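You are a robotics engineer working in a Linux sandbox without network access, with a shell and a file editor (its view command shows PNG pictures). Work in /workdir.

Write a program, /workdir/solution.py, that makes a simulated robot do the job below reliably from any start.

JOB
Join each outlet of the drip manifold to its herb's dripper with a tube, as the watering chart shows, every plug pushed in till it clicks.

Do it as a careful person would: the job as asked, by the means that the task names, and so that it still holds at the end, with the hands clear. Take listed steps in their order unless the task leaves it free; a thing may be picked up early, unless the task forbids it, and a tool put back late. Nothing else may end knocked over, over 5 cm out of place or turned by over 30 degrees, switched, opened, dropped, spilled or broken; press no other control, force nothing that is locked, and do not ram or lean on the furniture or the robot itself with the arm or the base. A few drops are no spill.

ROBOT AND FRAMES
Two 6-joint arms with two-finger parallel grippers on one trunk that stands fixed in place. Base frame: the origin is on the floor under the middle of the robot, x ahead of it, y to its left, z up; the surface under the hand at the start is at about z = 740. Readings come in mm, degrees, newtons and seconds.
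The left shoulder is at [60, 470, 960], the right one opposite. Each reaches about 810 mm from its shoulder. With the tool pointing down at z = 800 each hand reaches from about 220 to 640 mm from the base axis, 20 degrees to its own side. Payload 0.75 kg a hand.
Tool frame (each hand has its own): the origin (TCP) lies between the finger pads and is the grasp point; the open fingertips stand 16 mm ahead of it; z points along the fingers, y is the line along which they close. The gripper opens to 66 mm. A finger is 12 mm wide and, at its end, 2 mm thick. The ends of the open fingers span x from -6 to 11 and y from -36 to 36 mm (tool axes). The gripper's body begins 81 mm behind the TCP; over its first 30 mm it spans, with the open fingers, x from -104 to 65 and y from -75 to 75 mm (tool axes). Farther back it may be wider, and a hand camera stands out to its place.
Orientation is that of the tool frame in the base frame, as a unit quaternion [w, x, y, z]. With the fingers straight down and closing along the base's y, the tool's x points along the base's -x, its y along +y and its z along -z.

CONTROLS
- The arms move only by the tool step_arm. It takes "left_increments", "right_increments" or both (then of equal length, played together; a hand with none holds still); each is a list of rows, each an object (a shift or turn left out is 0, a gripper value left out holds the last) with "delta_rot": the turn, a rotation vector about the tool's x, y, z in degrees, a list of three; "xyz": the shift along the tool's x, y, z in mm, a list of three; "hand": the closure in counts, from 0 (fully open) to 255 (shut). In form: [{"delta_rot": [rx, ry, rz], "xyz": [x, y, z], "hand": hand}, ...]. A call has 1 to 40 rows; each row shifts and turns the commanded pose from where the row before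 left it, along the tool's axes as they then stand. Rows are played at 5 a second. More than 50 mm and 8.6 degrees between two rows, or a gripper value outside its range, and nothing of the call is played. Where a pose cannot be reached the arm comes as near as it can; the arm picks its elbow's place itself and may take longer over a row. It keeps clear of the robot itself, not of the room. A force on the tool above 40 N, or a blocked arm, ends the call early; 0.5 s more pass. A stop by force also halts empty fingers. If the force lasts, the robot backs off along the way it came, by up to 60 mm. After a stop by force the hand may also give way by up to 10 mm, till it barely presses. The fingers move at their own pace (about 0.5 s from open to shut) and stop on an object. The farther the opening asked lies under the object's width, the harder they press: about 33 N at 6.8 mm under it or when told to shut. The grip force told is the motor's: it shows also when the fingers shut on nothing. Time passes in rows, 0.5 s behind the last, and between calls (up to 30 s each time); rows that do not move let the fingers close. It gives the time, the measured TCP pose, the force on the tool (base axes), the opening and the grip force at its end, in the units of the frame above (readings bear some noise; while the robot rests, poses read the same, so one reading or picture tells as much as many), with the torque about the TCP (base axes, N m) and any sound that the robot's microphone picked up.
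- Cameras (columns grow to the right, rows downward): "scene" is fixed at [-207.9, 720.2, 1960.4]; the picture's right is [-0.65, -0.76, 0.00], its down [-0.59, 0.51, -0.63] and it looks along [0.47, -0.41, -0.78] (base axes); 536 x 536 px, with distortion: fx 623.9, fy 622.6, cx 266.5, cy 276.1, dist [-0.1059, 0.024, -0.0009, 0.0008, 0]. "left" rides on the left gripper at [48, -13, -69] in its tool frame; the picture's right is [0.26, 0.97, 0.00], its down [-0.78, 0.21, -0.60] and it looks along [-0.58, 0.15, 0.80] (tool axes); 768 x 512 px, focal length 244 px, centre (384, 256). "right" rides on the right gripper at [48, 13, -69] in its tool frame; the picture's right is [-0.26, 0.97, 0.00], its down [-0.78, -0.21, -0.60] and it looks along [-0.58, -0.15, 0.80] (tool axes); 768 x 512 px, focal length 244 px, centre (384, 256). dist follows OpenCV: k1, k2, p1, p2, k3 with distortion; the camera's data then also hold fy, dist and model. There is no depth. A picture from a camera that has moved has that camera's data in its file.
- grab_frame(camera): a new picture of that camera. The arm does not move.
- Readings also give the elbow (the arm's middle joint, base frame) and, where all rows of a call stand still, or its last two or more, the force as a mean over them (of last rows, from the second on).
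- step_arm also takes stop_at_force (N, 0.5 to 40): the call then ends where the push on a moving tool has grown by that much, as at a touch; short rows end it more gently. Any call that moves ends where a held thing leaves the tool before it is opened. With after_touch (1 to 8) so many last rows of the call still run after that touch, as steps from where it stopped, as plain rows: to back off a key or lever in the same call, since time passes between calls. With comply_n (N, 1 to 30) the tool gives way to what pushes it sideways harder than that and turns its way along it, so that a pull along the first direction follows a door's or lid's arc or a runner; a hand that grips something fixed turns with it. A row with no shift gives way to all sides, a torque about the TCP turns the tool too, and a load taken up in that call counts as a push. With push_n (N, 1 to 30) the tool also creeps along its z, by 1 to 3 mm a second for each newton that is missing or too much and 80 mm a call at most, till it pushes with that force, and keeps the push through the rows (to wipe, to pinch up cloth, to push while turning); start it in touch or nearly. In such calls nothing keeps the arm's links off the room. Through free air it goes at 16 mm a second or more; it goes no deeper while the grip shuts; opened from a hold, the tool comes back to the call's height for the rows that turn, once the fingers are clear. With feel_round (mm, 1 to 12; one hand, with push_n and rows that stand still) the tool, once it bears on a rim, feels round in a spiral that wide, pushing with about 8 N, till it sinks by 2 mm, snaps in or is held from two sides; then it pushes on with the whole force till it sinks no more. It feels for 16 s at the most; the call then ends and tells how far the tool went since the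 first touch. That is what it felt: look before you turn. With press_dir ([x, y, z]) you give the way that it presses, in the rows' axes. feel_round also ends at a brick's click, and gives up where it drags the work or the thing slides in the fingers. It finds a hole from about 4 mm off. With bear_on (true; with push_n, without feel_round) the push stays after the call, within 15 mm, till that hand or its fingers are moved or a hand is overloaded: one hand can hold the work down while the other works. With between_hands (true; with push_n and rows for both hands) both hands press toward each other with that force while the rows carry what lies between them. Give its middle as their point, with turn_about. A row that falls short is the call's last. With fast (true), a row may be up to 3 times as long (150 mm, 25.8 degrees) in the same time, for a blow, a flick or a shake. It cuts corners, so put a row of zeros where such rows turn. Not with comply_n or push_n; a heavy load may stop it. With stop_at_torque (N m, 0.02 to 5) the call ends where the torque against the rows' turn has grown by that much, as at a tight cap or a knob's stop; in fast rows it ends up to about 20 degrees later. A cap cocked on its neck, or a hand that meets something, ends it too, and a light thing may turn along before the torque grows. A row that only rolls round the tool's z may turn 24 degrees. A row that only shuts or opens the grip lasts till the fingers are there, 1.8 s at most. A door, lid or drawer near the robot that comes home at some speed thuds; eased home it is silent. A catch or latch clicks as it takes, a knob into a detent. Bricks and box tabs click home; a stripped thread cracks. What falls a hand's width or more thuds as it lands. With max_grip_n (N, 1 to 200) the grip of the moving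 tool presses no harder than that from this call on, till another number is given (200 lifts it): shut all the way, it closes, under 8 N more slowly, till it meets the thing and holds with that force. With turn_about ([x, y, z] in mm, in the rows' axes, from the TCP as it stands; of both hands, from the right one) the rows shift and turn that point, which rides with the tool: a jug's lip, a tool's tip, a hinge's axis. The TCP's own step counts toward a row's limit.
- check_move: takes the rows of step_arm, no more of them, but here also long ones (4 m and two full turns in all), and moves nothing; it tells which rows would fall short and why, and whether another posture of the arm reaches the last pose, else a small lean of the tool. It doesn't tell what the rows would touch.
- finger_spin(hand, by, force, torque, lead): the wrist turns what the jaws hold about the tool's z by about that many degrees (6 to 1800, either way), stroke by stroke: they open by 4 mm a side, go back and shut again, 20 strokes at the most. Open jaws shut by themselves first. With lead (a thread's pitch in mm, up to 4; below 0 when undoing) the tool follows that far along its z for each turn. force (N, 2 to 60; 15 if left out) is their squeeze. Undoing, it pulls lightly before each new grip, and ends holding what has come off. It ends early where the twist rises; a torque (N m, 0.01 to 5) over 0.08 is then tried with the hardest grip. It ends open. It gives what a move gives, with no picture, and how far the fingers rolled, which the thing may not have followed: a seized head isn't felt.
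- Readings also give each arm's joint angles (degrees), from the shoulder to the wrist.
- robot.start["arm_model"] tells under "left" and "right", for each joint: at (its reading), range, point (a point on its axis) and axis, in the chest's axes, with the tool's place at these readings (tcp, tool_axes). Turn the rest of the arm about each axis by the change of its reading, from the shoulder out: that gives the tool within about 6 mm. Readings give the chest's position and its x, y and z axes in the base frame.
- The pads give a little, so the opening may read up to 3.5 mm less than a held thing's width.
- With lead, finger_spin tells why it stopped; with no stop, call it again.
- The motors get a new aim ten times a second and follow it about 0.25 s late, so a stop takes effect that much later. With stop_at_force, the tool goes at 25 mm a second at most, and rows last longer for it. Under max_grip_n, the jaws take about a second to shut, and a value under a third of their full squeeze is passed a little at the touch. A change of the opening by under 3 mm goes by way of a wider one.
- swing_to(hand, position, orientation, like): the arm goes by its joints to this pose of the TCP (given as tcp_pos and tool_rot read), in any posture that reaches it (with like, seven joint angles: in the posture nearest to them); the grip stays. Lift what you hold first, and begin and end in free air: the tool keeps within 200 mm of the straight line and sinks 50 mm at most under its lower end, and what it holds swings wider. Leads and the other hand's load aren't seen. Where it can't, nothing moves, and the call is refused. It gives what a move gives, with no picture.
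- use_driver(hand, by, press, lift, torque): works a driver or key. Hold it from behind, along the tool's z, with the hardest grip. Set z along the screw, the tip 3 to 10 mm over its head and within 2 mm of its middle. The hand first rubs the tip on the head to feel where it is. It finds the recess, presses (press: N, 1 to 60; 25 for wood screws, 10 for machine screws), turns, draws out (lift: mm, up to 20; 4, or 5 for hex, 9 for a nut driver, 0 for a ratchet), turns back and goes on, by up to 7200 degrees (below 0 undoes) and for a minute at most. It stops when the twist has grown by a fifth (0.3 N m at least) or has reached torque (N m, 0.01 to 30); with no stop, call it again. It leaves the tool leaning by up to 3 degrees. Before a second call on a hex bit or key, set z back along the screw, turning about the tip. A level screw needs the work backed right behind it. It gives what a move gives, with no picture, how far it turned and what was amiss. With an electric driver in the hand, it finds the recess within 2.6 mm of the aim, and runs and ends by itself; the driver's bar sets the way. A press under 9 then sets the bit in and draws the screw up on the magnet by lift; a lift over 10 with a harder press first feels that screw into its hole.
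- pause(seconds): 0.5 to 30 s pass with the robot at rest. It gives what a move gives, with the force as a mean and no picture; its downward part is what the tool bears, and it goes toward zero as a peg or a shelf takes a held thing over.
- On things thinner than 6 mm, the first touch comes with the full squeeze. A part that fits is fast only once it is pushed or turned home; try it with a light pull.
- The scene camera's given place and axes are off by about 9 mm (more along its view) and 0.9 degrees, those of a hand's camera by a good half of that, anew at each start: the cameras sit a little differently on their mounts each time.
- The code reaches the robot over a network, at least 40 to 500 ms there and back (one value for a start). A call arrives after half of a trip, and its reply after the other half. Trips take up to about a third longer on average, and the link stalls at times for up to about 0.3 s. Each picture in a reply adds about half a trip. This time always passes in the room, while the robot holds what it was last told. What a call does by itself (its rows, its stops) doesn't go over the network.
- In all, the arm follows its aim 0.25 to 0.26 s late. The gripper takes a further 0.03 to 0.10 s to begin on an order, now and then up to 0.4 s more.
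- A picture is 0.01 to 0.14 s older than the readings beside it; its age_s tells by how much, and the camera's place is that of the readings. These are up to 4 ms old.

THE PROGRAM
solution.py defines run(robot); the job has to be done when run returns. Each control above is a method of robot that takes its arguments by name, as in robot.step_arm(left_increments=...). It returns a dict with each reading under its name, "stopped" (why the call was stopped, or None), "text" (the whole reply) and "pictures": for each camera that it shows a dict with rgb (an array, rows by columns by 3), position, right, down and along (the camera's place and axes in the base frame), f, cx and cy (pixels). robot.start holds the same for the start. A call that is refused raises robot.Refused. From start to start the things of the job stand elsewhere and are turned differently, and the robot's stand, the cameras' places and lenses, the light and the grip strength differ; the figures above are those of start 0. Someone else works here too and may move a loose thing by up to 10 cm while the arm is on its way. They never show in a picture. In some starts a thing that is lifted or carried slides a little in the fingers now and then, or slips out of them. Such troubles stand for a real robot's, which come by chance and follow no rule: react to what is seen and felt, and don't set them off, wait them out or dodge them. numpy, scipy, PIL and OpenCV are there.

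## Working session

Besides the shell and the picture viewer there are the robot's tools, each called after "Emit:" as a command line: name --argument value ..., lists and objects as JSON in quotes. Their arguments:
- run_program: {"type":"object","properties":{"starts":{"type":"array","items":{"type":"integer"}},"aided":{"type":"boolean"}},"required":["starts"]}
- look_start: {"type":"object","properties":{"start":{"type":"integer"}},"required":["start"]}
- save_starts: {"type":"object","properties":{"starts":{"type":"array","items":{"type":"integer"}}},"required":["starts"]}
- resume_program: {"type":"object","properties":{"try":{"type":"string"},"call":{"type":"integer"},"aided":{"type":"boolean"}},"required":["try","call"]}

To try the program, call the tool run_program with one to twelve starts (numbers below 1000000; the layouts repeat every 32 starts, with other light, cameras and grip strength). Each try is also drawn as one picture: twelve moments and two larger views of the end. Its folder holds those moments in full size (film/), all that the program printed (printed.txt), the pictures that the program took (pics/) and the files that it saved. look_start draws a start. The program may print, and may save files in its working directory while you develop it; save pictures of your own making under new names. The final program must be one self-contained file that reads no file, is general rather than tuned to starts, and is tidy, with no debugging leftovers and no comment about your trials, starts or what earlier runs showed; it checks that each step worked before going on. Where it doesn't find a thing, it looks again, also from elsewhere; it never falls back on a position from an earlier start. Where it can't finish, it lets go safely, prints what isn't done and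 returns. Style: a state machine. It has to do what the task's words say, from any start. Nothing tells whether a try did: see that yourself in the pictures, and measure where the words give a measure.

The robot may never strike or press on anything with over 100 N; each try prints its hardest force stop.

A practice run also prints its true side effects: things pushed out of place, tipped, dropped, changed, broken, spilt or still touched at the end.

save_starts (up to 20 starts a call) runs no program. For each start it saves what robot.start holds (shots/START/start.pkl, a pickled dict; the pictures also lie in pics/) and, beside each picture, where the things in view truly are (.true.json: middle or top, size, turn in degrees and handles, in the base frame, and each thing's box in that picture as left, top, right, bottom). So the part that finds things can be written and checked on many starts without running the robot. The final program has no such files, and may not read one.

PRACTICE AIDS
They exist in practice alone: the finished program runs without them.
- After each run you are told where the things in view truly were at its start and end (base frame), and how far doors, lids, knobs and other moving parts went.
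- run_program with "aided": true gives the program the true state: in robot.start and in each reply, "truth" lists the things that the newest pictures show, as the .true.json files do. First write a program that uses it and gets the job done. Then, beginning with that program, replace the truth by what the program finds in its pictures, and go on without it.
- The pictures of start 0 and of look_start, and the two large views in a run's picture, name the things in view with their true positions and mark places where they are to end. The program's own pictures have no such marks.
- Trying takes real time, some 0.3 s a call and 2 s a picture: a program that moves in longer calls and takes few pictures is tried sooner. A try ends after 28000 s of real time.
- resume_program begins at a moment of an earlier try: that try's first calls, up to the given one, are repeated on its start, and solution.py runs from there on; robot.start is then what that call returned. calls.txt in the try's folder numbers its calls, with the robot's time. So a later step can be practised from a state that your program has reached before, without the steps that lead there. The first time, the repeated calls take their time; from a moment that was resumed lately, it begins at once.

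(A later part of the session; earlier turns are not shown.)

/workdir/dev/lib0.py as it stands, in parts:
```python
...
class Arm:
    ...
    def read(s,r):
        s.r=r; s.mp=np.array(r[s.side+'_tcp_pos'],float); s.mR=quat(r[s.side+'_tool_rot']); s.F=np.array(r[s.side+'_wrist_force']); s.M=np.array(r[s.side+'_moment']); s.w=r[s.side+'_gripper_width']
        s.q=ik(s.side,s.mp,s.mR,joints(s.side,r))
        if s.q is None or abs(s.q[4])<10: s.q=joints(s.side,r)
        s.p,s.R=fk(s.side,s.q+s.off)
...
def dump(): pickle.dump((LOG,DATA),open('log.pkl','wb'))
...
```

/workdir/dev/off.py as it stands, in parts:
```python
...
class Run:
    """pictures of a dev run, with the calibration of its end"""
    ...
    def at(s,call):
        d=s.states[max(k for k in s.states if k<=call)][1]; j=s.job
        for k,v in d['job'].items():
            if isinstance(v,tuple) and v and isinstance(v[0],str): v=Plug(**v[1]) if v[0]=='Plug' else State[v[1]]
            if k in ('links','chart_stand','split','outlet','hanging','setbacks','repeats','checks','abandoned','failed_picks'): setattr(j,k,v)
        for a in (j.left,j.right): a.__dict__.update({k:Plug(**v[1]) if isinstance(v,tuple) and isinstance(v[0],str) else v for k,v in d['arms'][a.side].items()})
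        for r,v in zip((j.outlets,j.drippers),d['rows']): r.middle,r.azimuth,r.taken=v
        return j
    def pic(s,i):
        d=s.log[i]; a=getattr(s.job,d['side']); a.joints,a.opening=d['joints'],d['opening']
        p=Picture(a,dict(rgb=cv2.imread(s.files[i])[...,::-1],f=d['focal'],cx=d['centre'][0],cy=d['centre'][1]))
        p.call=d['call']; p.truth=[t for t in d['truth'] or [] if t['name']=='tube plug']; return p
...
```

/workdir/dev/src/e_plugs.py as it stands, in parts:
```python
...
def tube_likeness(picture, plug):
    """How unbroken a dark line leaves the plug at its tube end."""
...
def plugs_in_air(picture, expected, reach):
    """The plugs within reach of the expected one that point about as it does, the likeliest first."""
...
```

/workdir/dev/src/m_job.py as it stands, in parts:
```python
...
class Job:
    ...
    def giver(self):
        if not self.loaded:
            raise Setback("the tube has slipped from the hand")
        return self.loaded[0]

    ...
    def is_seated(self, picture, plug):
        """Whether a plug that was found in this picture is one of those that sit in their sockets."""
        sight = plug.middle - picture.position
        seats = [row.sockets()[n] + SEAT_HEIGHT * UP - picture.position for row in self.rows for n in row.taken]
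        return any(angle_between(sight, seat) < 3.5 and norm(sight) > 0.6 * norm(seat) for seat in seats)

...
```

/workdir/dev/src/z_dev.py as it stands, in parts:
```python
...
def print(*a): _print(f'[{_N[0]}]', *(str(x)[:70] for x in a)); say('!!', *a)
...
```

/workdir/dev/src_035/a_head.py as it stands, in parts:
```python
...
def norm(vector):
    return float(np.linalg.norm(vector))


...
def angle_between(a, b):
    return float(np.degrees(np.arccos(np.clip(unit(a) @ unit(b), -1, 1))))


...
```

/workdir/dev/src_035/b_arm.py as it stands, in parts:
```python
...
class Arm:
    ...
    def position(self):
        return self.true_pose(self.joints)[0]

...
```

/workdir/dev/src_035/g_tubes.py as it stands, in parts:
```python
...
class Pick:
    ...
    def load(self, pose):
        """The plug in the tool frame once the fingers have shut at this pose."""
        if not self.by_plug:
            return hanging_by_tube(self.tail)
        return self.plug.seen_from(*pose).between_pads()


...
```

View /workdir/dev/m.png

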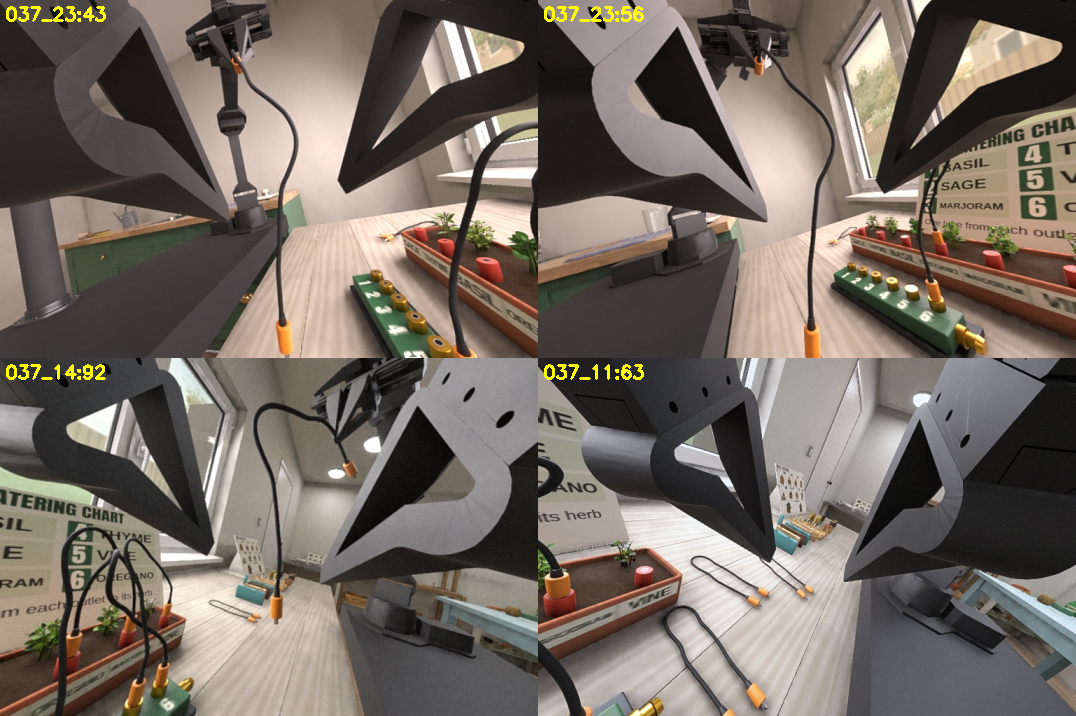

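```bash
cd /workdir/dev; cat > t33.py <<'E'
exec(open('off.py').read())
import re
D=[]
for d in sum((sorted(glob.glob(f'/workdir/runs/{r}_*')) for r in sys.argv[1].split(',')),[]):
    name=os.path.basename(d); R=Run(name); t=open(d+'/out.txt').read()
    for m in re.finditer(r'== TAKE call (\d+).*?\n(.*?)\n(?===)',t,re.S):
        if name=='037_start3' and int(m[1])>560: continue
        job=R.at(int(m[1]))
        if job.half_done: continue
        pics=re.findall(r'PIC (\d+)',m[2])
        if not pics: continue
        p=R.pic(int(pics[0])); giver=p.arm.partner
        top=giver.position[2]-max(100,0.8*giver.load.middle[0]+30)
        T=[np.array(x['centre']) for x in p.truth if 805<x['centre'][2]<top and x['centre'][0]<425 and not (abs(x['centre'][2]-830)<2 and x['centre'][0]>480)]
        for c in plugs_in_air(p,job.hanging,170):
            if not 800<c.middle[2]<top or job.is_seated(p,c): continue
            s=c.middle-p.position
            ok=any(angle_between(s,x-p.position)<2.5 for x in T)
            err=min((norm(c.middle-x) for x in T),default=999)
            D.append((name,int(pics[0]),ok,err,c.quality,tube_likeness(p,c),c.axis[2],norm(c.middle-job.hanging.middle),len(T),c.middle))
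pickle.dump(D,open(f't33_{sys.argv[1]}.pkl','wb'))
E
python t33.py 036,037 & python t33.py 030; wait; cat > t34.py <<'E'
import pickle,numpy as np,glob,collections
np.set_printoptions(precision=2,suppress=True,linewidth=200)
D=sum((pickle.load(open(f,'rb')) for f in glob.glob('t33_*.pkl')),[])
G=collections.defaultdict(list)
for d in D: G[d[0],d[1]].append(d)
best=np.array([max((d for d in v if d[2]),key=lambda d:d[4])[3:8] for v in G.values() if any(d[2] for d in v)])
print(len(G),len(best)); print(np.percentile(best,[0,1,3,10,50,90,99],axis=0))
F=[d for d in D if not d[2]]; print(len(F)); print(np.percentile(np.array([d[3:8] for d in F]),[0,10,50,90,97,100],axis=0))
for d in sorted(F,key=lambda d:-d[5])[:25]: print(d[0],d[1],np.array(d[3:9]),d[9].round())
E
python t34.py
```

```text
224 198
[[  1.21   0.44   0.12  -1.     2.84]
 [  2.07   0.5    0.14  -1.     4.26]
 [  2.2    0.56   0.26  -1.     6.46]
 [  2.84   0.67   0.44  -1.     9.67]
 [  5.4    0.82   0.6   -0.99  41.72]
 [ 11.8    0.9    0.77  -0.88  65.19]
 [ 34.12   0.97   0.8   -0.58 114.25]]
133
[[ 11.9    0.44   0.02  -1.     3.44]
 [ 94.73   0.47   0.06  -1.     7.06]
 [182.2    0.67   0.39  -0.9   93.85]
 [999.     0.86   0.56  -0.39 159.06]
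 [999.     0.89   0.71  -0.27 167.91]
 [999.     0.92   0.79  -0.   169.04]]
037_start11 81 [999.     0.83   0.79  -0.98  30.08   0.  ] [340. -18. 947.]
037_start11 81 [999.     0.78   0.79  -0.99  26.86   0.  ] [339. -13. 949.]
037_start7 117 [999.     0.64   0.73  -0.99  34.37   0.  ] [339. -14. 941.]
037_start7 117 [999.     0.72   0.73  -0.99  34.12   0.  ] [339. -13. 942.]
037_start12 90 [999.     0.69   0.71  -0.98  25.3    0.  ] [334. -11. 952.]
037_start3 85 [ 96.43   0.67   0.7   -0.56 114.73   1.  ] [410. -12. 882.]
030_start13 30 [11.9   0.56  0.64 -0.9  34.35  1.  ] [354. -30. 951.]
030_start20 140 [999.     0.86   0.58  -0.99  26.95   0.  ] [355. -22. 952.]
030_start20 140 [999.     0.86   0.58  -0.99  26.79   0.  ] [355. -22. 952.]
030_start13 150 [999.     0.92   0.58  -0.83  81.95   0.  ] [434. -35. 928.]
030_start13 150 [999.     0.89   0.58  -0.83  81.97   0.  ] [434. -35. 928.]
030_start20 131 [999.     0.72   0.57  -1.    12.28   0.  ] [348.  -7. 966.]
030_start5 61 [999.     0.89   0.56  -1.     3.46   0.  ] [344.  -2. 972.]
030_start5 61 [999.     0.89   0.56  -1.     3.44   0.  ] [344.  -2. 972.]
030_start5 61 [999.     0.89   0.56  -1.     3.44   0.  ] [344.  -2. 972.]
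037_start6 80 [999.     0.86   0.56  -0.99   7.06   0.  ] [333.  -5. 974.]
037_start6 80 [999.     0.89   0.56  -0.99   6.9    0.  ] [333.  -5. 974.]
037_start9 89 [999.     0.81   0.56  -0.99  11.21   0.  ] [328.  -6. 965.]
030_start20 131 [999.     0.69   0.56  -0.99  10.88   0.  ] [350.  -2. 968.]
037_start8 63 [999.     0.61   0.56  -0.98   9.88   0.  ] [334.   6. 974.]
037_start9 89 [999.     0.86   0.55  -0.99  10.93   0.  ] [328.  -5. 965.]
037_start8 63 [999.     0.64   0.55  -0.98   8.82   0.  ] [333.   5. 974.]
037_start3 105 [999.     0.67   0.54  -0.99   7.31   0.  ] [332.  -3. 970.]
030_start18 87 [999.     0.89   0.54  -0.99   7.35   0.  ] [342.  -2. 968.]
030_start18 87 [999.     0.86   0.54  -0.99   7.26   0.  ] [342.  -2. 968.]
```

```bash
cd /workdir/dev; cat >> t34.py <<'E'
print('----')
seen=set()
for d in sorted(F,key=lambda d:-d[5]):
    k=(d[0],d[1],tuple((d[9]/20).round()))
    if d[8] and d[7]<140 and k not in seen: seen.add(k); print(d[0],d[1],np.array(d[3:8]),d[9].round(),'true:',[np.array(x[4:8]) for x in G[d[0],d[1]] if x[2]][:1])
E
python t34.py | sed -n '/----/,$p'; n=$(grep -n "^186 " ../runs/037_start11/out.txt | cut -d: -f1); sed -n "$((n+1)),$((n+36))p" ../runs/037_start11/out.txt | cut -c1-200
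```

```text
----
037_start3 85 [ 96.43   0.67   0.7   -0.56 114.73] [410. -12. 882.] true: [array([ 0.78,  0.76, -0.99, 33.45])]
030_start13 30 [11.9   0.56  0.64 -0.9  34.35] [354. -30. 951.] true: [array([ 0.81,  0.65, -0.93, 20.41])]
036_start0 17 [64.33  0.5   0.52 -0.49 82.23] [379.  39. 878.] true: [array([ 0.64,  0.76, -1.  , 43.17])]
037_start3 85 [80.35  0.47  0.51 -0.81 95.17] [329. -98. 948.] true: [array([ 0.78,  0.76, -0.99, 33.45])]
036_start0 17 [ 87.85   0.53   0.46  -0.54 103.13] [386.  60. 867.] true: [array([ 0.64,  0.76, -1.  , 43.17])]
037_start14 96 [107.82   0.5    0.45  -0.88 117.18] [ 346. -122.  948.] true: [array([ 0.78,  0.75, -0.98, 30.1 ])]
037_start8 82 [127.94   0.44   0.44  -0.45 138.9 ] [409. -63. 866.] true: [array([ 0.67,  0.71, -0.98, 27.32])]
037_start3 126 [ 88.04   0.5    0.44  -0.89 106.03] [ 326. -108.  946.] true: [array([ 0.81,  0.84, -0.86, 65.89])]
030_start13 76 [176.06   0.72   0.43  -0.56 127.47] [404. -77. 864.] true: [array([ 0.94,  0.63, -0.85, 50.37])]
037_start1 120 [106.61   0.5    0.43  -0.9   88.79] [329. -92. 952.] true: [array([ 0.75,  0.53, -1.  , 45.74])]
037_start11 120 [ 90.18   0.44   0.42  -0.92 103.16] [ 335. -107.  948.] true: [array([ 0.92,  0.76, -0.98, 26.64])]
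037_start7 32 [94.31  0.47  0.42 -0.42 77.89] [364.  48. 882.] true: [array([ 0.69,  0.74, -0.97, 41.48])]
037_start14 92 [124.86   0.72   0.4   -0.83 131.82] [ 348. -136.  943.] true: [array([ 0.83,  0.75, -0.98, 31.82])]
030_start20 111 [137.88   0.44   0.35  -1.   135.92] [ 379. -130.  999.] true: [array([ 0.69,  0.54, -0.99,  6.57])]
037_start8 82 [62.71  0.44  0.34 -0.98 58.99] [315.  44. 974.] true: [array([ 0.67,  0.71, -0.98, 27.32])]
037_start10 61 [132.91   0.67   0.31  -0.52 139.15] [355. -72. 859.] true: [array([ 0.86,  0.51, -0.99,  7.57])]
030_start0 88 [146.56   0.44   0.3   -0.6   94.12] [387. -21. 878.] true: [array([ 0.75,  0.46, -0.94, 65.32])]
037_start4 87 [81.21  0.47  0.3  -0.94 63.6 ] [322.  52. 976.] true: [array([ 0.72,  0.76, -0.97, 37.8 ])]
030_start15 48 [90.53  0.58  0.27 -0.49 71.44] [377. -76. 933.] true: [array([ 0.97,  0.67, -0.97, 26.38])]
030_start5 117 [ 86.38   0.56   0.26  -0.61 110.73] [ 367. -117.  929.] true: [array([ 0.78,  0.76, -0.68, 93.48])]
030_start15 144 [43.85  0.44  0.25 -0.61 43.08] [393. -32. 969.] true: [array([ 0.89,  0.47, -0.96, 12.29])]
037_start9 112 [100.09   0.53   0.23  -0.96 114.42] [ 366. -117.  949.] true: [array([ 0.64,  0.64, -0.92, 29.88])]
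037_start10 61 [120.11   0.72   0.2   -0.55 126.64] [357. -59. 866.] true: [array([ 0.86,  0.51, -0.99,  7.57])]
037_start9 55 [142.29   0.72   0.2   -0.59 120.6 ] [375. -70. 858.] true: [array([ 0.81,  0.6 , -0.98, 24.25])]
030_start15 40 [92.52  0.58  0.17 -0.4  74.72] [364. -72. 937.] true: [array([ 0.83,  0.61, -0.98, 27.35])]
037_start11 64 [163.61   0.75   0.16  -0.72 132.22] [362. -85. 839.] true: []
030_start21 17 [145.3    0.72   0.11  -0.7  122.04] [356.  75. 849.] true: [array([ 0.83,  0.33, -1.  , 54.89])]
030_start15 161 [51.16  0.47  0.11 -0.62 60.6 ] [391. -74. 959.] true: [array([ 0.83,  0.43, -0.91, 16.94])]
030_start18 106 [131.67   0.5    0.09  -1.   132.06] [437. -90. 951.] true: [array([ 0.89,  0.62, -1.  ,  5.3 ])]
036_start23 17 [142.46   0.58   0.09  -0.31 122.57] [317. 123. 953.] true: [array([ 0.89,  0.7 , -1.  , 50.18])]
030_start0 76 [164.7    0.53   0.09  -0.76 124.17] [389. -72. 854.] true: [array([ 0.81,  0.54, -0.95, 65.66])]
030_start0 83 [174.2    0.47   0.07  -0.79 136.98] [393. -91. 842.] true: [array([ 0.47,  0.52, -0.97, 65.14])]
030_start0 83 [107.96   0.67   0.07  -0.04  60.57] [375. -66. 941.] true: [array([ 0.47,  0.52, -0.97, 65.14])]
037_start23 17 [152.36   0.67   0.06  -0.36 136.29] [311. 136. 951.] true: [array([ 0.92,  0.69, -1.  , 46.89])]
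030_start15 92 [107.28   0.61   0.06  -0.06  73.54] [365. -71. 936.] true: [array([ 1.  ,  0.51, -0.92, 78.56])]
030_start21 63 [107.23   0.53   0.05  -0.97 102.9 ] [ 346. -103.  958.] true: [array([ 0.86,  0.48, -0.99,  5.12])]
037_start23 51 [171.63   0.53   0.05  -0.27  93.85] [335. 101. 955.] true: [array([  0.78,   0.7 ,  -0.98, 122.45])]
030_start13 120 [112.36   0.53   0.03  -0.   115.18] [441. -58. 956.] true: [array([ 0.81,  0.54, -0.99, 10.19])]
030_start22 48 [139.02   0.61   0.03  -0.44 131.59] [334. 133. 972.] true: [array([ 0.81,  0.56, -0.99,  7.77])]
036_start23 40 [159.87   0.56   0.03  -0.39 116.86] [318. 117. 954.] true: [array([ 0.83,  0.41, -0.99, 56.82])]
037_start23 75 [154.11   0.89   0.03  -0.34 127.79] [315. 128. 953.] true: [array([ 0.92,  0.3 , -1.  , 53.57])]
037_start23 43 [180.78   0.58   0.02  -0.28 105.27] [331. 106. 959.] true: [array([  0.69,   0.71,  -0.99, 114.15])]
MEET (75, 0, 118, 85) 0
== TAKE call 186 outlet 4 real 526
187 t=275 l1 [ 340  351 1026] F=[ 0 -1  1] w=65.9
188 t=279 l18 [379  99 986] F=[-4  3 -1] w=65.9
189 PIC 55 left (277, -25, 981, 27) (308, -69, 1187, 22)
    plugs_in_air [277.9 -28.  983.6] [-31  28 -91] q=0.78; [277.2 -29.  983.6] [-31  28 -91] q=0.78 exp [327.1  -1.2 945. ] [   0    0 -100] q=1.00
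190 PIC 56 left (277, -25, 981, 27) (309, -69, 1187, 22)
    plugs_in_air [277.2 -28.4 982.6] [-32  29 -90] q=0.81; [277.8 -27.5 982.6] [-32  29 -90] q=0.72; [276.5 -29.4 982.6] [-32  29 -90] q=0.72 exp [277.9 -28.  983.6] [-31  28 -91] q=0.78
191 t=280
192 PIC 57 left (277, -25, 981, 27) (309, -69, 1187, 22)
    plugs_in_air [277.4 -28.1 982.6] [-31  28 -91] q=0.97; [277.4 -28.1 982.6] [-31  28 -91] q=0.97; [277.3 -28.2 982.6] [-31  28 -91] q=0.97 exp [277.9 -28.  983.6] [-31  28 -91] q=0.78
193 t=282 l5 [306  26 993] F=[ 4 -4 -1] w=65.9
194 PIC 58 left (277, -25, 981, 27) (309, -69, 1187, 22)
    plugs_in_air [278.1 -27.7 982.1] [-29  29 -91] q=0.83; [278.1 -27.8 982.1] [-28  29 -91] q=0.81; [278.1 -27.7 982.1] [-28  29 -91] q=0.81 exp [277.4 -28.1 982.6] [-21  19 -96] q=1.00
195 t=286 l11 [278  -2 996] F=[-2  5 -1] w=65.9
196 PIC 59 left (277, -25, 981, 27) (309, -69, 1187, 22)
    plugs_in_air [278.8 -26.8 982.3] [-24  33 -91] q=0.94; [278.8 -26.7 982.3] [-24  32 -92] q=0.89; [278.8 -26.6 982.3] [-24  32 -92] q=0.89 exp [278.1 -27.7 982.1] [-29  29 -91] q=0.83
    merged [278.7 -26.6 982.3] [-24  34 -91] q=1.00
197 t=287 l1 [279  -2 996] F=[-3  4 -1] w=44.1
198 t=288 l3 [281 -26 990] F=[-2  5 -1] w=44.1
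199 PIC 60 left (286, -42, 979, 28) (309, -69, 1187, 22)
    plugs_in_air [286.6 -41.  979.1] [-33  31 -89] q=0.94; [286.6 -41.1 979.1] [-33  31 -89] q=0.92 exp [278.7 -26.6 982.3] [-24  34 -91] q=1.00
    merged [282.5 -26.  983.3] [-32  27 -91] q=1.00
200 t=289 l2 [289 -40 988] F=[-4  5 -1] w=44.1
201 PIC 61 left (301, -62, 987, 25) (309, -69, 1188, 21)
    plugs_in_air [297.5 -50.5 987.8] [-37  45 -81] q=0.58; [301.2 -61.6 987.7] [-25  20 -95] q=0.67 exp [286.6 -41.  979.1] [-33  31 -89] q=0.94
    merged [288.3 -21.7 991.1] [-33  34 -88] q=1.00
202 t=291 l2 [300 -52 996] F=[-2  5 -2] w=44.1
203 PIC 62 left (324, -123, 1065, 9) (309, -69, 1188, 21)
    plugs_in_air  exp [297.5 -50.5 987.8] [-37  45 -81] q=0.58
204 t=292
205 PIC 63 left (246, -118, 1021, 29) (309, -69, 1188, 21)
    plugs_in_air  exp [297.5 -50.5 987.8] [-37  45 -81] q=0.58
206 t=294
!! TAKE: the hanging plug is not seen
== RECOVER call 206 outlet 4 real 575
```

```bash
cd /workdir/dev/src; wc -l *.py; cat m_job.py
```

```text
    86 a_head.py
   262 b_arm.py
   148 c_picture.py
   179 d_sockets.py
   285 e_plugs.py
   106 f_chart.py
   187 g_tubes.py
    79 h_rows.py
   234 k_poses.py
   519 m_job.py
   124 z_dev.py
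  2209 total
# --------------------------------------------------------------------------------------- job

MOST_SETBACKS, MOST_REPEATS, MOST_CHECKS = 20, 3, 3
SOCKET_LOOKS = ((0, 0, 0), (-60, 0, 25), (10, 25, 20), (10, -25, 20))
PLUG_LOOKS = ((0, 0, 35), (0, 45, 65), (0, -45, 85), (-30, 0, -15))
STEM_SHIFTS = (0, 0, 2.5, -2)

# How the hands meet: the azimuth and change of pitch of the one that lets the plug hang,
# then the azimuths from which the other one first looks at that plug and then grips it.
MEETINGS = ((60, -20, 80, 35), (75, 0, 118, 85), (60, -20, 118, 85), (90, 15, 80, 40))


class State(Enum):
    SURVEY = auto()
    CHOOSE = auto()
    FETCH = auto()
    PRESENT = auto()
    TAKE = auto()
    SWAP = auto()
    CARRY = auto()
    INSERT = auto()
    LOCATE = auto()
    UNPLUG = auto()
    RECOVER = auto()
    LET_GO = auto()
    CHECK = auto()
    DONE = auto()


class Job:
    """The state machine. Each state's method does its step, checks it and gives the next state.

    links gives the dripper of each outlet, and outlet is the one that is being worked on.
    The right hand plugs the drippers from number split on, the left hand all other sockets.
    setbacks counts what has gone wrong with it, repeats what has since the last step ahead.
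    """

    def __init__(self, robot):
        self.robot = robot
        self.arms = self.left, self.right = Arm(robot, "left"), Arm(robot, "right")
        self.left.partner, self.right.partner = self.right, self.left
        self.rows = self.outlets, self.drippers = outlet_row(), dripper_row()
        self.links, self.chart_stand, self.split = {}, None, 3
        self.outlet, self.hanging = None, None
        self.setbacks = self.repeats = self.checks = 0
        self.abandoned, self.failed_picks = set(), []

    def run(self, state=State.SURVEY):
        while state is not State.DONE:
            state = self.advance(state)
        self.report()

    def advance(self, state):
        try:
            return getattr(self, state.name.lower())()
        except (Setback, ValueError, self.robot.Refused) as setback:
            print(f"{state.name}: {setback}")
            self.setbacks += 1
            self.repeats += 1
            if self.setbacks > MOST_SETBACKS + 3:
                return State.DONE
            if self.setbacks >= MOST_SETBACKS or isinstance(setback, Tangle):
                return State.LET_GO
            return State.LOCATE if isinstance(setback, Moved) and self.repeats > 1 else State.RECOVER

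    def report(self):
        if not self.links:
            print("Not done: the chart and the sockets were not made out, so no tube is plugged in.")
        for outlet, dripper in sorted(self.links.items()):
            if outlet not in self.outlets.taken or dripper not in self.drippers.taken:
                print(f"Not done: outlet {outlet + 1} is not joined to its dripper.")

    # ---- where the work on the present tube stands

    @property
    def ends(self):
        """Hand, row and number for each of the tube's sockets, in the order of work."""
        dripper = self.links[self.outlet]
        return ((self.right if dripper >= self.split else self.left, self.drippers, dripper),
                (self.left, self.outlets, self.outlet))

    @property
    def open_ends(self):
        return [(arm, row, number) for arm, row, number in self.ends if number not in row.taken]

    @property
    def half_done(self):
        return len(self.open_ends) == 1

    @property
    def inserter(self):
        return self.open_ends[0][0]

    @property
    def loaded(self):
        return [arm for arm in self.arms if arm.holds]

    @property
    def giver(self):
        if not self.loaded:
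            raise Setback("the tube has slipped from the hand")
        return self.loaded[0]

    def socket_for(self, arm):
        """The next socket that this hand plugs; None if it only has to hold the tube."""
        return next(((row, number) for owner, row, number in self.open_ends if owner is arm), None)

    def suits(self, arm, load, by_plug):
        """Whether the hand can do its share with this hold."""
        if self.socket_for(arm) is None:
            return not by_plug and load.middle[0] - PAD_MIDDLE < LONGEST_GOOD_TAIL
        return by_plug and approach(arm, load, *self.socket_for(arm)) is not None

    def is_ready(self, arm):
        return arm.holds and self.suits(arm, arm.load, arm.by_plug)

    def inserting_azimuth(self):
        arm, row, number = self.open_ends[0]
        if not self.is_ready(arm):
            raise Setback(f"the plug does not get to its {row.name} as it sits in the {arm.side} hand")
        return approach(arm, arm.load, row, number)

    def next_step(self):
        """The step that follows from what is plugged in and what the hands hold."""
        if not self.links:
            return State.SURVEY
        if self.outlet is None or not self.open_ends:
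            return State.CHOOSE
        if not self.loaded:
            return State.UNPLUG if self.half_done else State.FETCH
        if self.half_done:
            return State.CARRY if self.is_ready(self.inserter) else State.PRESENT
        if len(self.loaded) == 1:
            return State.PRESENT
        return State.CARRY if all(map(self.is_ready, self.arms)) else State.SWAP

    def is_seated(self, picture, plug):
        """Whether a plug that was found in this picture is one of those that sit in their sockets."""
        sight = plug.middle - picture.position
        seats = [row.sockets()[n] + SEAT_HEIGHT * UP - picture.position for row in self.rows for n in row.taken]
        return any(angle_between(sight, seat) < 3.5 and norm(sight) > 0.6 * norm(seat) for seat in seats)

    def require_hold(self, *arms):
        for arm in arms:
            if not arm.holds:
                raise Setback(f"the {'plug' if arm.by_plug else 'tube'} has slipped from the {arm.side} hand")

    # ---- the states, each with its helpers

    def survey(self):
        """Calibrates the hands on the sockets, and reads the chart and the labels."""
        shift = variant(VIEW_SHIFTS, self.setbacks)
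        pictures, labels = {arm: [] for arm in self.arms}, []
        for arm in self.arms:
            arm.offsets, arm.tool_shift = np.zeros(6), np.zeros(3)
        play({arm: [{"hand": 0}] for arm in self.arms})
        for index in range(2):
            travel({arm: view_pose(TABLE_VIEWS[arm.side][index], shift) for arm in self.arms})
            for arm in self.arms:
                pictures[arm].append(arm.look())
        for arm in (self.right, self.left):
            calibrate_colours(arm, pictures[arm])
            for view in ROW_VIEWS[arm.side]:
                arm.move(arm.eased(*view_pose(view, shift)))
                pictures[arm].append(arm.look())
            arm.move(arm.eased(*view_pose(LABEL_VIEWS[arm.side], shift)))
            labels.append(arm.look())
            if arm is self.right:
                arm.move(arm.eased(*view_pose(CHART_VIEW, shift)))
                chart = arm.look()
            park(arm)
            calibrate_mount(arm, pictures[arm] + labels[-1:])
        calibrate_joints(self.arms, *self.rows, pictures[self.right] + pictures[self.left])
        for picture in labels + [chart]:
            picture.place()
        self.chart_stand = find_chart(chart)
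        self.links = match_labels(chart_words(chart, self.chart_stand), labels, self.drippers)
        self.split = max((3, 4, 2, 5, 1), key=self.drippers_in_reach)
        return State.CHOOSE

    def drippers_in_reach(self, split):
        """In how many ways the hands get at their drippers when these are shared out like this."""
        return sum(approach(self.right if number >= split else self.left, plug_grip(pitch), self.drippers, number)
                   is not None for number in range(6) for pitch in (57, 67))

    def choose(self):
        """Picks the next link. Each hand works outward from the middle, so no tube is in its way."""
        outlet_of = {dripper: outlet for outlet, dripper in self.links.items()}
        for dripper in (*range(self.split, 6), *reversed(range(self.split))):
            self.outlet = outlet_of[dripper]
            if self.open_ends and self.outlet not in self.abandoned:
                self.setbacks = self.repeats = 0
                return self.next_step()
        self.outlet = None
        return State.CHECK if self.checks < MOST_CHECKS else State.DONE

    def drawback(self, arm, pick):
        """What speaks against a pick beyond its own cost: extra steps, failures there, a long reach."""
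        suited = self.suits(arm, pick.load(pick.pose(0)), pick.by_plug)
        failures = sum(norm(pick.point - point) < 20 for point in self.failed_picks)
        return 2 * (not suited) + 2.5 * failures + max(pick.point[0] - 400, 0) / 400

    def best_pick(self, picture, earlier=None, reach=np.inf):
        """The best way to grip a loose tube in the picture, or None; it keeps close to an earlier one."""
        obstacles = Obstacles(self.rows, self.chart_stand)
        picks = [pick for plug in plugs_on_table(picture, earlier and earlier.plug.middle, reach)
                 if obstacles.clearance(plug.middle[None]) > 3 and not self.is_seated(picture, plug)
                 for pick in ways_to_pick(picture, plug)]
        for pick in picks:
            pick.cost += self.drawback(picture.arm, pick)
            if earlier:
                pick.cost += norm(pick.point - earlier.point) / 20 + norm(turn_of(pick.axes.T @ earlier.axes)) / 20
        return next((pick for pick in sorted(picks, key=lambda pick: pick.cost)
                     if can_pick(picture.arm, pick, obstacles)), None)

    def search(self):
        """The hand that has found a loose tube, and its way to grip it. It grows less choosy with each look."""
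        places = [(arm, view) for arm in (self.inserter.partner, self.inserter)
                  for view in TABLE_VIEWS[arm.side] + MIDDLE_VIEWS[arm.side]]
        found = []
        for looks, (arm, view) in enumerate(places):
            park(arm.partner)
            arm.open_to(FULL_OPENING)
            arm.move(arm.eased(*view_pose(view, variant(VIEW_SHIFTS, self.repeats))))
            pick = self.best_pick(arm.look())
            found = sorted(found + [(arm, pick)] * bool(pick), key=lambda entry: entry[1].cost)
            if found and found[0][1].cost < 1 + 3 * min(looks, 1) + looks:
                break
        if not found:
            raise Setback("no tube is found that can be gripped")
        return found[0]

    def fetch(self):
        """A hand grips a tube, by a plug or a little behind it, and lifts it."""
        arm, pick = self.search()
        park(arm.partner)
        for gap, reach in ((90, 60), (30, 22)):
            if gap > 50 or pick.tail < LONGEST_GOOD_TAIL:
                arm.move(arm.eased(*pick.viewing_pose(gap)))
                picture = arm.look()
                closer = self.best_pick(picture, pick, reach)
                if closer is None and is_gone(picture, pick.plug):
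                    raise Setback("the tube is not where it was")
                pick = closer or pick
        self.failed_picks.append(pick.point)
        shut_on(arm, pick)
        if not arm.holds:
            raise Setback("the fingers have not shut on one tube")
        arm.move(pick.pose(40), arm.eased(*shifted(pick.pose(0), [-20, 0, 200])),
                 inward_pose(arm, (330, pick.point[1], 1170), 25, 10 if pick.by_plug else 30), step=30)
        self.require_hold(arm)
        self.failed_picks.pop()
        self.repeats = 0
        if pick.by_plug:
            arm.load = plug_in_hand(arm.look(), arm.load)
        return self.next_step()

    def present(self):
        """The hand that has the tube holds the next plug where the other hand can take over.

        That is the plug at the far end, or the near one once the far one is plugged in.
        """
        giver = self.giver
        if self.half_done:
            outlet, dripper = self.outlets.sockets()[self.outlet], self.drippers.sockets()[self.links[self.outlet]]
            place = np.array([outlet[0] - 80, min(0.65 * dripper[1] + 0.35 * outlet[1], 190), 905])
            pitch = min(giver.load.pitch, TUBE_PITCH) - variant((0, 12, -8, 20), self.repeats)
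            pose = first_with_room(giver, (upright(giver.load, place + [0, giver.sign * aside, 0], azimuth, pitch)
                                           for aside in (0, 30, 60) for azimuth in -giver.sign * (85 + LEEWAY)))
            giver.move(giver.eased(*shifted(pose, 90 * UP)), pose, step=25)
            self.hanging = Plug(giver.load.carried_by(*pose).middle, -UP)
        else:
            azimuth, change = variant(MEETINGS, self.repeats)[:2]
            pitch, drop = (20, 250) if giver.by_plug else (np.interp(giver.load.middle[0], (70, 110), (40, 20)), 220)
            pose = inward_pose(giver, (310, 65 * giver.sign, 1195), azimuth, pitch + change)
            if self.repeats:
                giver.move(inward_pose(giver, (330, 220 * giver.sign, 1195), 50, pitch), step=30)
            giver.move(pose, step=30)
            self.hanging = Plug(pose[0] + 66 * heading(-giver.sign * azimuth) - drop * UP, -UP)
        self.require_hold(giver)
        return State.TAKE

    def hanging_plug(self, arm, azimuths):
        """The presented plug as the free hand finds it; the one right under the other hand is not meant."""
        giver = arm.partner
        top = np.inf if self.half_done else giver.position[2] - max(100, 0.8 * giver.load.middle[0] + 30)
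        for shift in PLUG_LOOKS:
            arm.move(pose_facing(arm, self.hanging.middle + about_z(azimuths[0]) @ shift, azimuths, 110))
            self.require_hold(giver)
            picture = arm.look()
            plugs = [plug for plug in plugs_in_air(picture, self.hanging, 70 if self.half_done else 140)
                     if 860 < plug.middle[2] < top and not self.is_seated(picture, plug)]
            sights = [plug.middle - picture.position for plug in plugs
                      if plug.quality > 0.7 and plug.axis[2] < -0.65]
            if not self.half_done and any(angle_between(*pair) > 6 for pair in combinations(sights, 2)):
                raise Tangle("two tubes hang from the hand")
            if plugs:
                return plugs[0] if self.half_done else still_plug(arm, plugs[0], 70)
        raise Setback("no hanging plug is found")

    def take(self):
        """The free hand grips the presented plug, which it has seen from two sides, or the tube above it."""
        giver, arm = self.giver, self.giver.partner
        aside, ahead = (70, 85) if self.half_done else variant(MEETINGS, self.repeats)[2:]
        azimuths, sides = (-arm.sign * (azimuth + LEEWAY) for azimuth in (ahead, aside))
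        if self.half_done and giver.by_plug:
            take_tube(arm, giver.load.carried_by(*giver.pose), (44, 50, BEST_TAIL), azimuths)
        else:
            arm.open_to(FULL_OPENING)
            plug = self.hanging_plug(arm, sides)
            arm.move(pose_facing(arm, plug.middle, sides, 60), step=25)
            side_view = sight_plug(arm, Plug(plug.middle, unit(2 * plug.axis - UP)), 60)
            if self.socket_for(arm):
                best = 60 if self.half_done else 68
                grips = map(plug_grip, sorted(GRIP_PITCHES, key=lambda pitch: abs(pitch - best)))
                grips = [grip for grip in grips if self.suits(arm, grip, True)]
                take_plug(arm, side_view, grips, azimuths)
            else:
                arm.move(pose_facing(arm, side_view[1].middle, azimuths, 40), step=25)
                plug = merged([side_view, sight_plug(arm, side_view[1], 30)])
                take_tube(arm, plug, [BEST_TAIL], azimuths)
        if not self.is_ready(arm):
            arm.load = None
            raise Setback("the plug sits badly between the fingers")
        if self.half_done:
            giver.open_to(36)
            park(giver)
        else:
            arm.move(arm.eased(*shifted(arm.pose, [0, 60 * arm.sign, 0])), step=25)
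        self.repeats = 0
        return self.next_step()

    def way_to_socket(self, arm, row, number):
        """Places from the front of the table to near a socket, round the tubes that are plugged in."""
        top, front = row.sockets()[number], self.outlets.middle[0] - 75
        if row is self.outlets:
            return [np.array([front, top[1], 905]), top + 90 * UP - 30 * heading(row.azimuth + 90)]
        near = top + 75 * UP - 45 * heading(row.azimuth + 90 - arm.sign * row.slants[0])
        taken = [each.sockets()[n][1] for each in self.rows for n in each.taken]
        aside = arm.sign * max(arm.sign * y + 60 for y in taken + [top[1] - 20 * arm.sign])
        return [np.array([front, aside, 950]), np.array([near[0], aside, 925]), near]

    def lead_through(self, places, azimuth, pitch):
        """The inserter takes its plug through these places; a hand that holds the other end comes along."""
        arm, escort, legs = self.inserter, self.inserter.partner, []
        for place in places:
            pose = arm.eased(*upright(arm.load, place, azimuth, pitch))
            legs.append({arm: pose, escort: escort_pose(escort, pose)} if escort.holds else {arm: pose})
        if escort.holds and escort.position[2] < arm.position[2]:
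            legs.insert(0, side_by_side(arm, escort))
        travel(*legs, step=25)

    def draw_back(self):
        """Takes a plug that is on its way to a dripper back to the front of the table."""
        if not self.half_done and self.inserter.position[0] > self.outlets.middle[0] - 20:
            way = self.way_to_socket(*self.open_ends[0])
            self.lead_through(way[::-1], azimuth_of(self.inserter.axes[:, 2]), 45)

    def swap(self):
        """A hand whose hold does not suit lets go, so that its end hangs from the other hand."""
        self.draw_back()
        other, keeper = sorted(self.arms, key=lambda arm: (self.is_ready(arm), arm is not self.inserter))
        travel(side_by_side(keeper, other), side_by_side(other, keeper), step=25)
        self.require_hold(keeper)
        other.open_to(TAKING_OPENING)
        park(other)
        return State.PRESENT

    def carry(self):
        """The plug is brought to where the camera has a good view of its socket."""
        arm, row, number = self.open_ends[0]
        azimuth, way = self.inserting_azimuth(), self.way_to_socket(arm, row, number)
        if self.half_done:
            park(arm.partner)
        if norm((arm.position - way[-1])[:2]) < 80 and arm.position[2] < way[-1][2] + 50:
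            way = way[-1:]
        way[-1] = way[-1] + about_z(azimuth) @ variant(SOCKET_LOOKS, self.repeats)
        carriers = self.loaded
        self.lead_through(way, azimuth, 38 if row is self.outlets else min(arm.load.pitch, 55))
        self.require_hold(*carriers)
        return State.INSERT

    def insert(self):
        """The hand pushes its plug into the socket till it clicks, and lets go."""
        arm, row, number = self.open_ends[0]
        pictures, top = [arm.look()], row.sockets()[number]
        arm.load = plug_in_hand(pictures[0], arm.load)
        if row is self.outlets:
            follow_row(pictures, row, [block_fit(pictures[0])])
            if norm(row.sockets()[number] - top) > 25:
                raise Setback("the manifold has been moved")
        top, azimuth = row.sockets()[number], self.inserting_azimuth()
        arm.move(arm.eased(*pose_over(arm, top - 10 * heading(azimuth), azimuth, 28, min(arm.load.pitch, 55))), step=15)
        pictures.append(arm.look())
        self.require_hold(arm)
        arm.load = plug_in_hand(pictures[-1], arm.load)
        azimuth = self.inserting_azimuth()
        top = socket_top(pictures, row, top, 10)
        push_home(arm, top + variant(STEM_SHIFTS, self.repeats) * heading(azimuth), azimuth)
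        row.taken.add(number)
        self.repeats = 0
        arm.open_to(row.finger_room)
        clear = shifted(arm.pose, 12 * UP - 40 * heading(azimuth))
        arm.move(arm.eased(*clear), step=10)
        arm.move(arm.eased(*shifted(clear, 40 * UP - 60 * heading(azimuth))))
        return self.next_step()

    def locate(self):
        """The hand looks from two places before the manifold where the row of sockets has got to."""
        arm, row, _ = self.open_ends[0]
        self.draw_back()
        pictures = []
        for aside in (30, -30):
            place = np.array([self.outlets.middle[0] - 70, row.middle[1] + arm.sign * aside, row.height + 130])
            self.lead_through([place], -arm.sign * 15, 22)
            pictures.append(arm.look())
        follow_row(pictures, row, [block_fit(picture) for picture in pictures if row is self.outlets])
        return State.RECOVER

    def unplug(self):
        """The loose end of a half-plugged tube may lie out of reach, so the tube is taken by its other plug."""
        arm, row, number = next(end for end in self.ends if end not in self.open_ends)
        seated = Plug(row.sockets()[number] + SEAT_HEIGHT * UP, -UP)
        grip = plug_grip(variant((59, 53, 65, 47), self.repeats))
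        azimuth = approach(arm, grip, row, number)
        if azimuth is None:
            raise Setback(f"the {arm.side} hand does not get at {row.name} {number + 1}")
        park(arm.partner)
        arm.open_to(row.finger_room)
        high = [upright(grip, place, azimuth, 45) for place in self.way_to_socket(arm, row, number)[:-1]]
        low = [upright(grip, seated.middle + rise * UP - back * heading(azimuth), azimuth)
               for rise, back in ((50, 75), (12, 40))]
        arm.move(*(arm.eased(*pose) for pose in high + low), step=25)
        seen = sight_plug(arm, seated, 25)[1]
        seated.middle[:2] = seen.middle[:2]
        arm.settle(*upright(grip, seated.middle, azimuth), tolerance=2, step=10)
        expected = seated.seen_from(*arm.pose).between_pads()
        arm.open_to(0)
        arm.relax()
        arm.load, arm.by_plug = replace(expected, quality=0), True
        if not (arm.holds and pull_up(arm) and arm.holds):
            arm.load = None
            raise Setback("the plug does not come out")
        row.taken.discard(number)
        arm.move(*(arm.eased(*upright(grip, seated.middle + rise * UP - back * heading(azimuth), azimuth, pitch))
                   for rise, back, pitch in ((150, 10, 50), (330, 60, 35))), step=20)
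        self.require_hold(arm)
        arm.load = plug_in_hand(arm.look(), arm.load)
        self.repeats = 0
        return self.next_step()

    def park_empty_hands(self):
        for arm in self.arms:
            if not arm.holds:
                arm.open_to(max(arm.opening, 27))
                park(arm)

    def recover(self):
        """Hands without a hold get out of the way. A step that keeps failing is begun with a new grip."""
        self.left.rest(1)
        self.park_empty_hands()
        state = self.next_step()
        if self.repeats <= MOST_REPEATS:
            return state
        self.repeats = 0
        if state is State.CARRY:
            return State.PRESENT if self.half_done else State.SWAP
        return State.LET_GO

    def lay_down(self, arm):
        """Lays a free tube out on the hand's own side, or the end of a plugged one before the manifold."""
        if self.half_done:
            x, y = self.outlets.middle[0] - 100, self.outlets.middle[1] + 40 * arm.sign
            way = [((x, y, 940), 60, 20), ((x, y, 815), 80, 0)]
        else:
            y = self.drippers.middle[1] + 320 * arm.sign
            way = [((330, y, 1150), 25, 30), ((520, y, 980), 15, 25), ((335, y, 805), 15, 0)]
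        arm.move(*(inward_pose(arm, *stop) for stop in way), step=25)

    def let_go(self):
        """Lays down what the hands hold, to begin this tube anew or to leave it undone."""
        try:
            self.park_empty_hands()
            if len(self.loaded) == 2:
                self.swap()
            for arm in self.loaded:
                self.lay_down(arm)
        finally:
            for arm in self.loaded:
                arm.open_to(30)
        self.park_empty_hands()
        if self.setbacks >= MOST_SETBACKS:
            if self.outlet is None:
                return State.DONE
            self.abandoned.add(self.outlet)
            self.outlet = None
        return self.next_step()

    def check(self):
        """Looks whether a socket has come free again, and leaves the hands clear."""
        self.checks += 1
        x, y = self.outlets.middle
        pictures = []
        for arm in self.arms:
            park(arm.partner)
            arm.open_to(FULL_OPENING)
            arm.move(inward_pose(arm, (x - 115, y + 70 * arm.sign, 950), 20, 30))
            pictures.append(arm.look())
        park(self.right)
        freed = [(row, number) for row in self.rows for picture in pictures
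                 for number, _ in sightings(picture, row, 5)
                 if number in row.taken and not any(sits_in(each, row.sockets()[number]) for each in pictures)]
        for row, number in freed:
            row.taken.discard(number)
        return State.CHOOSE if freed else State.DONE


def run(robot):
    Job(robot).run()
```

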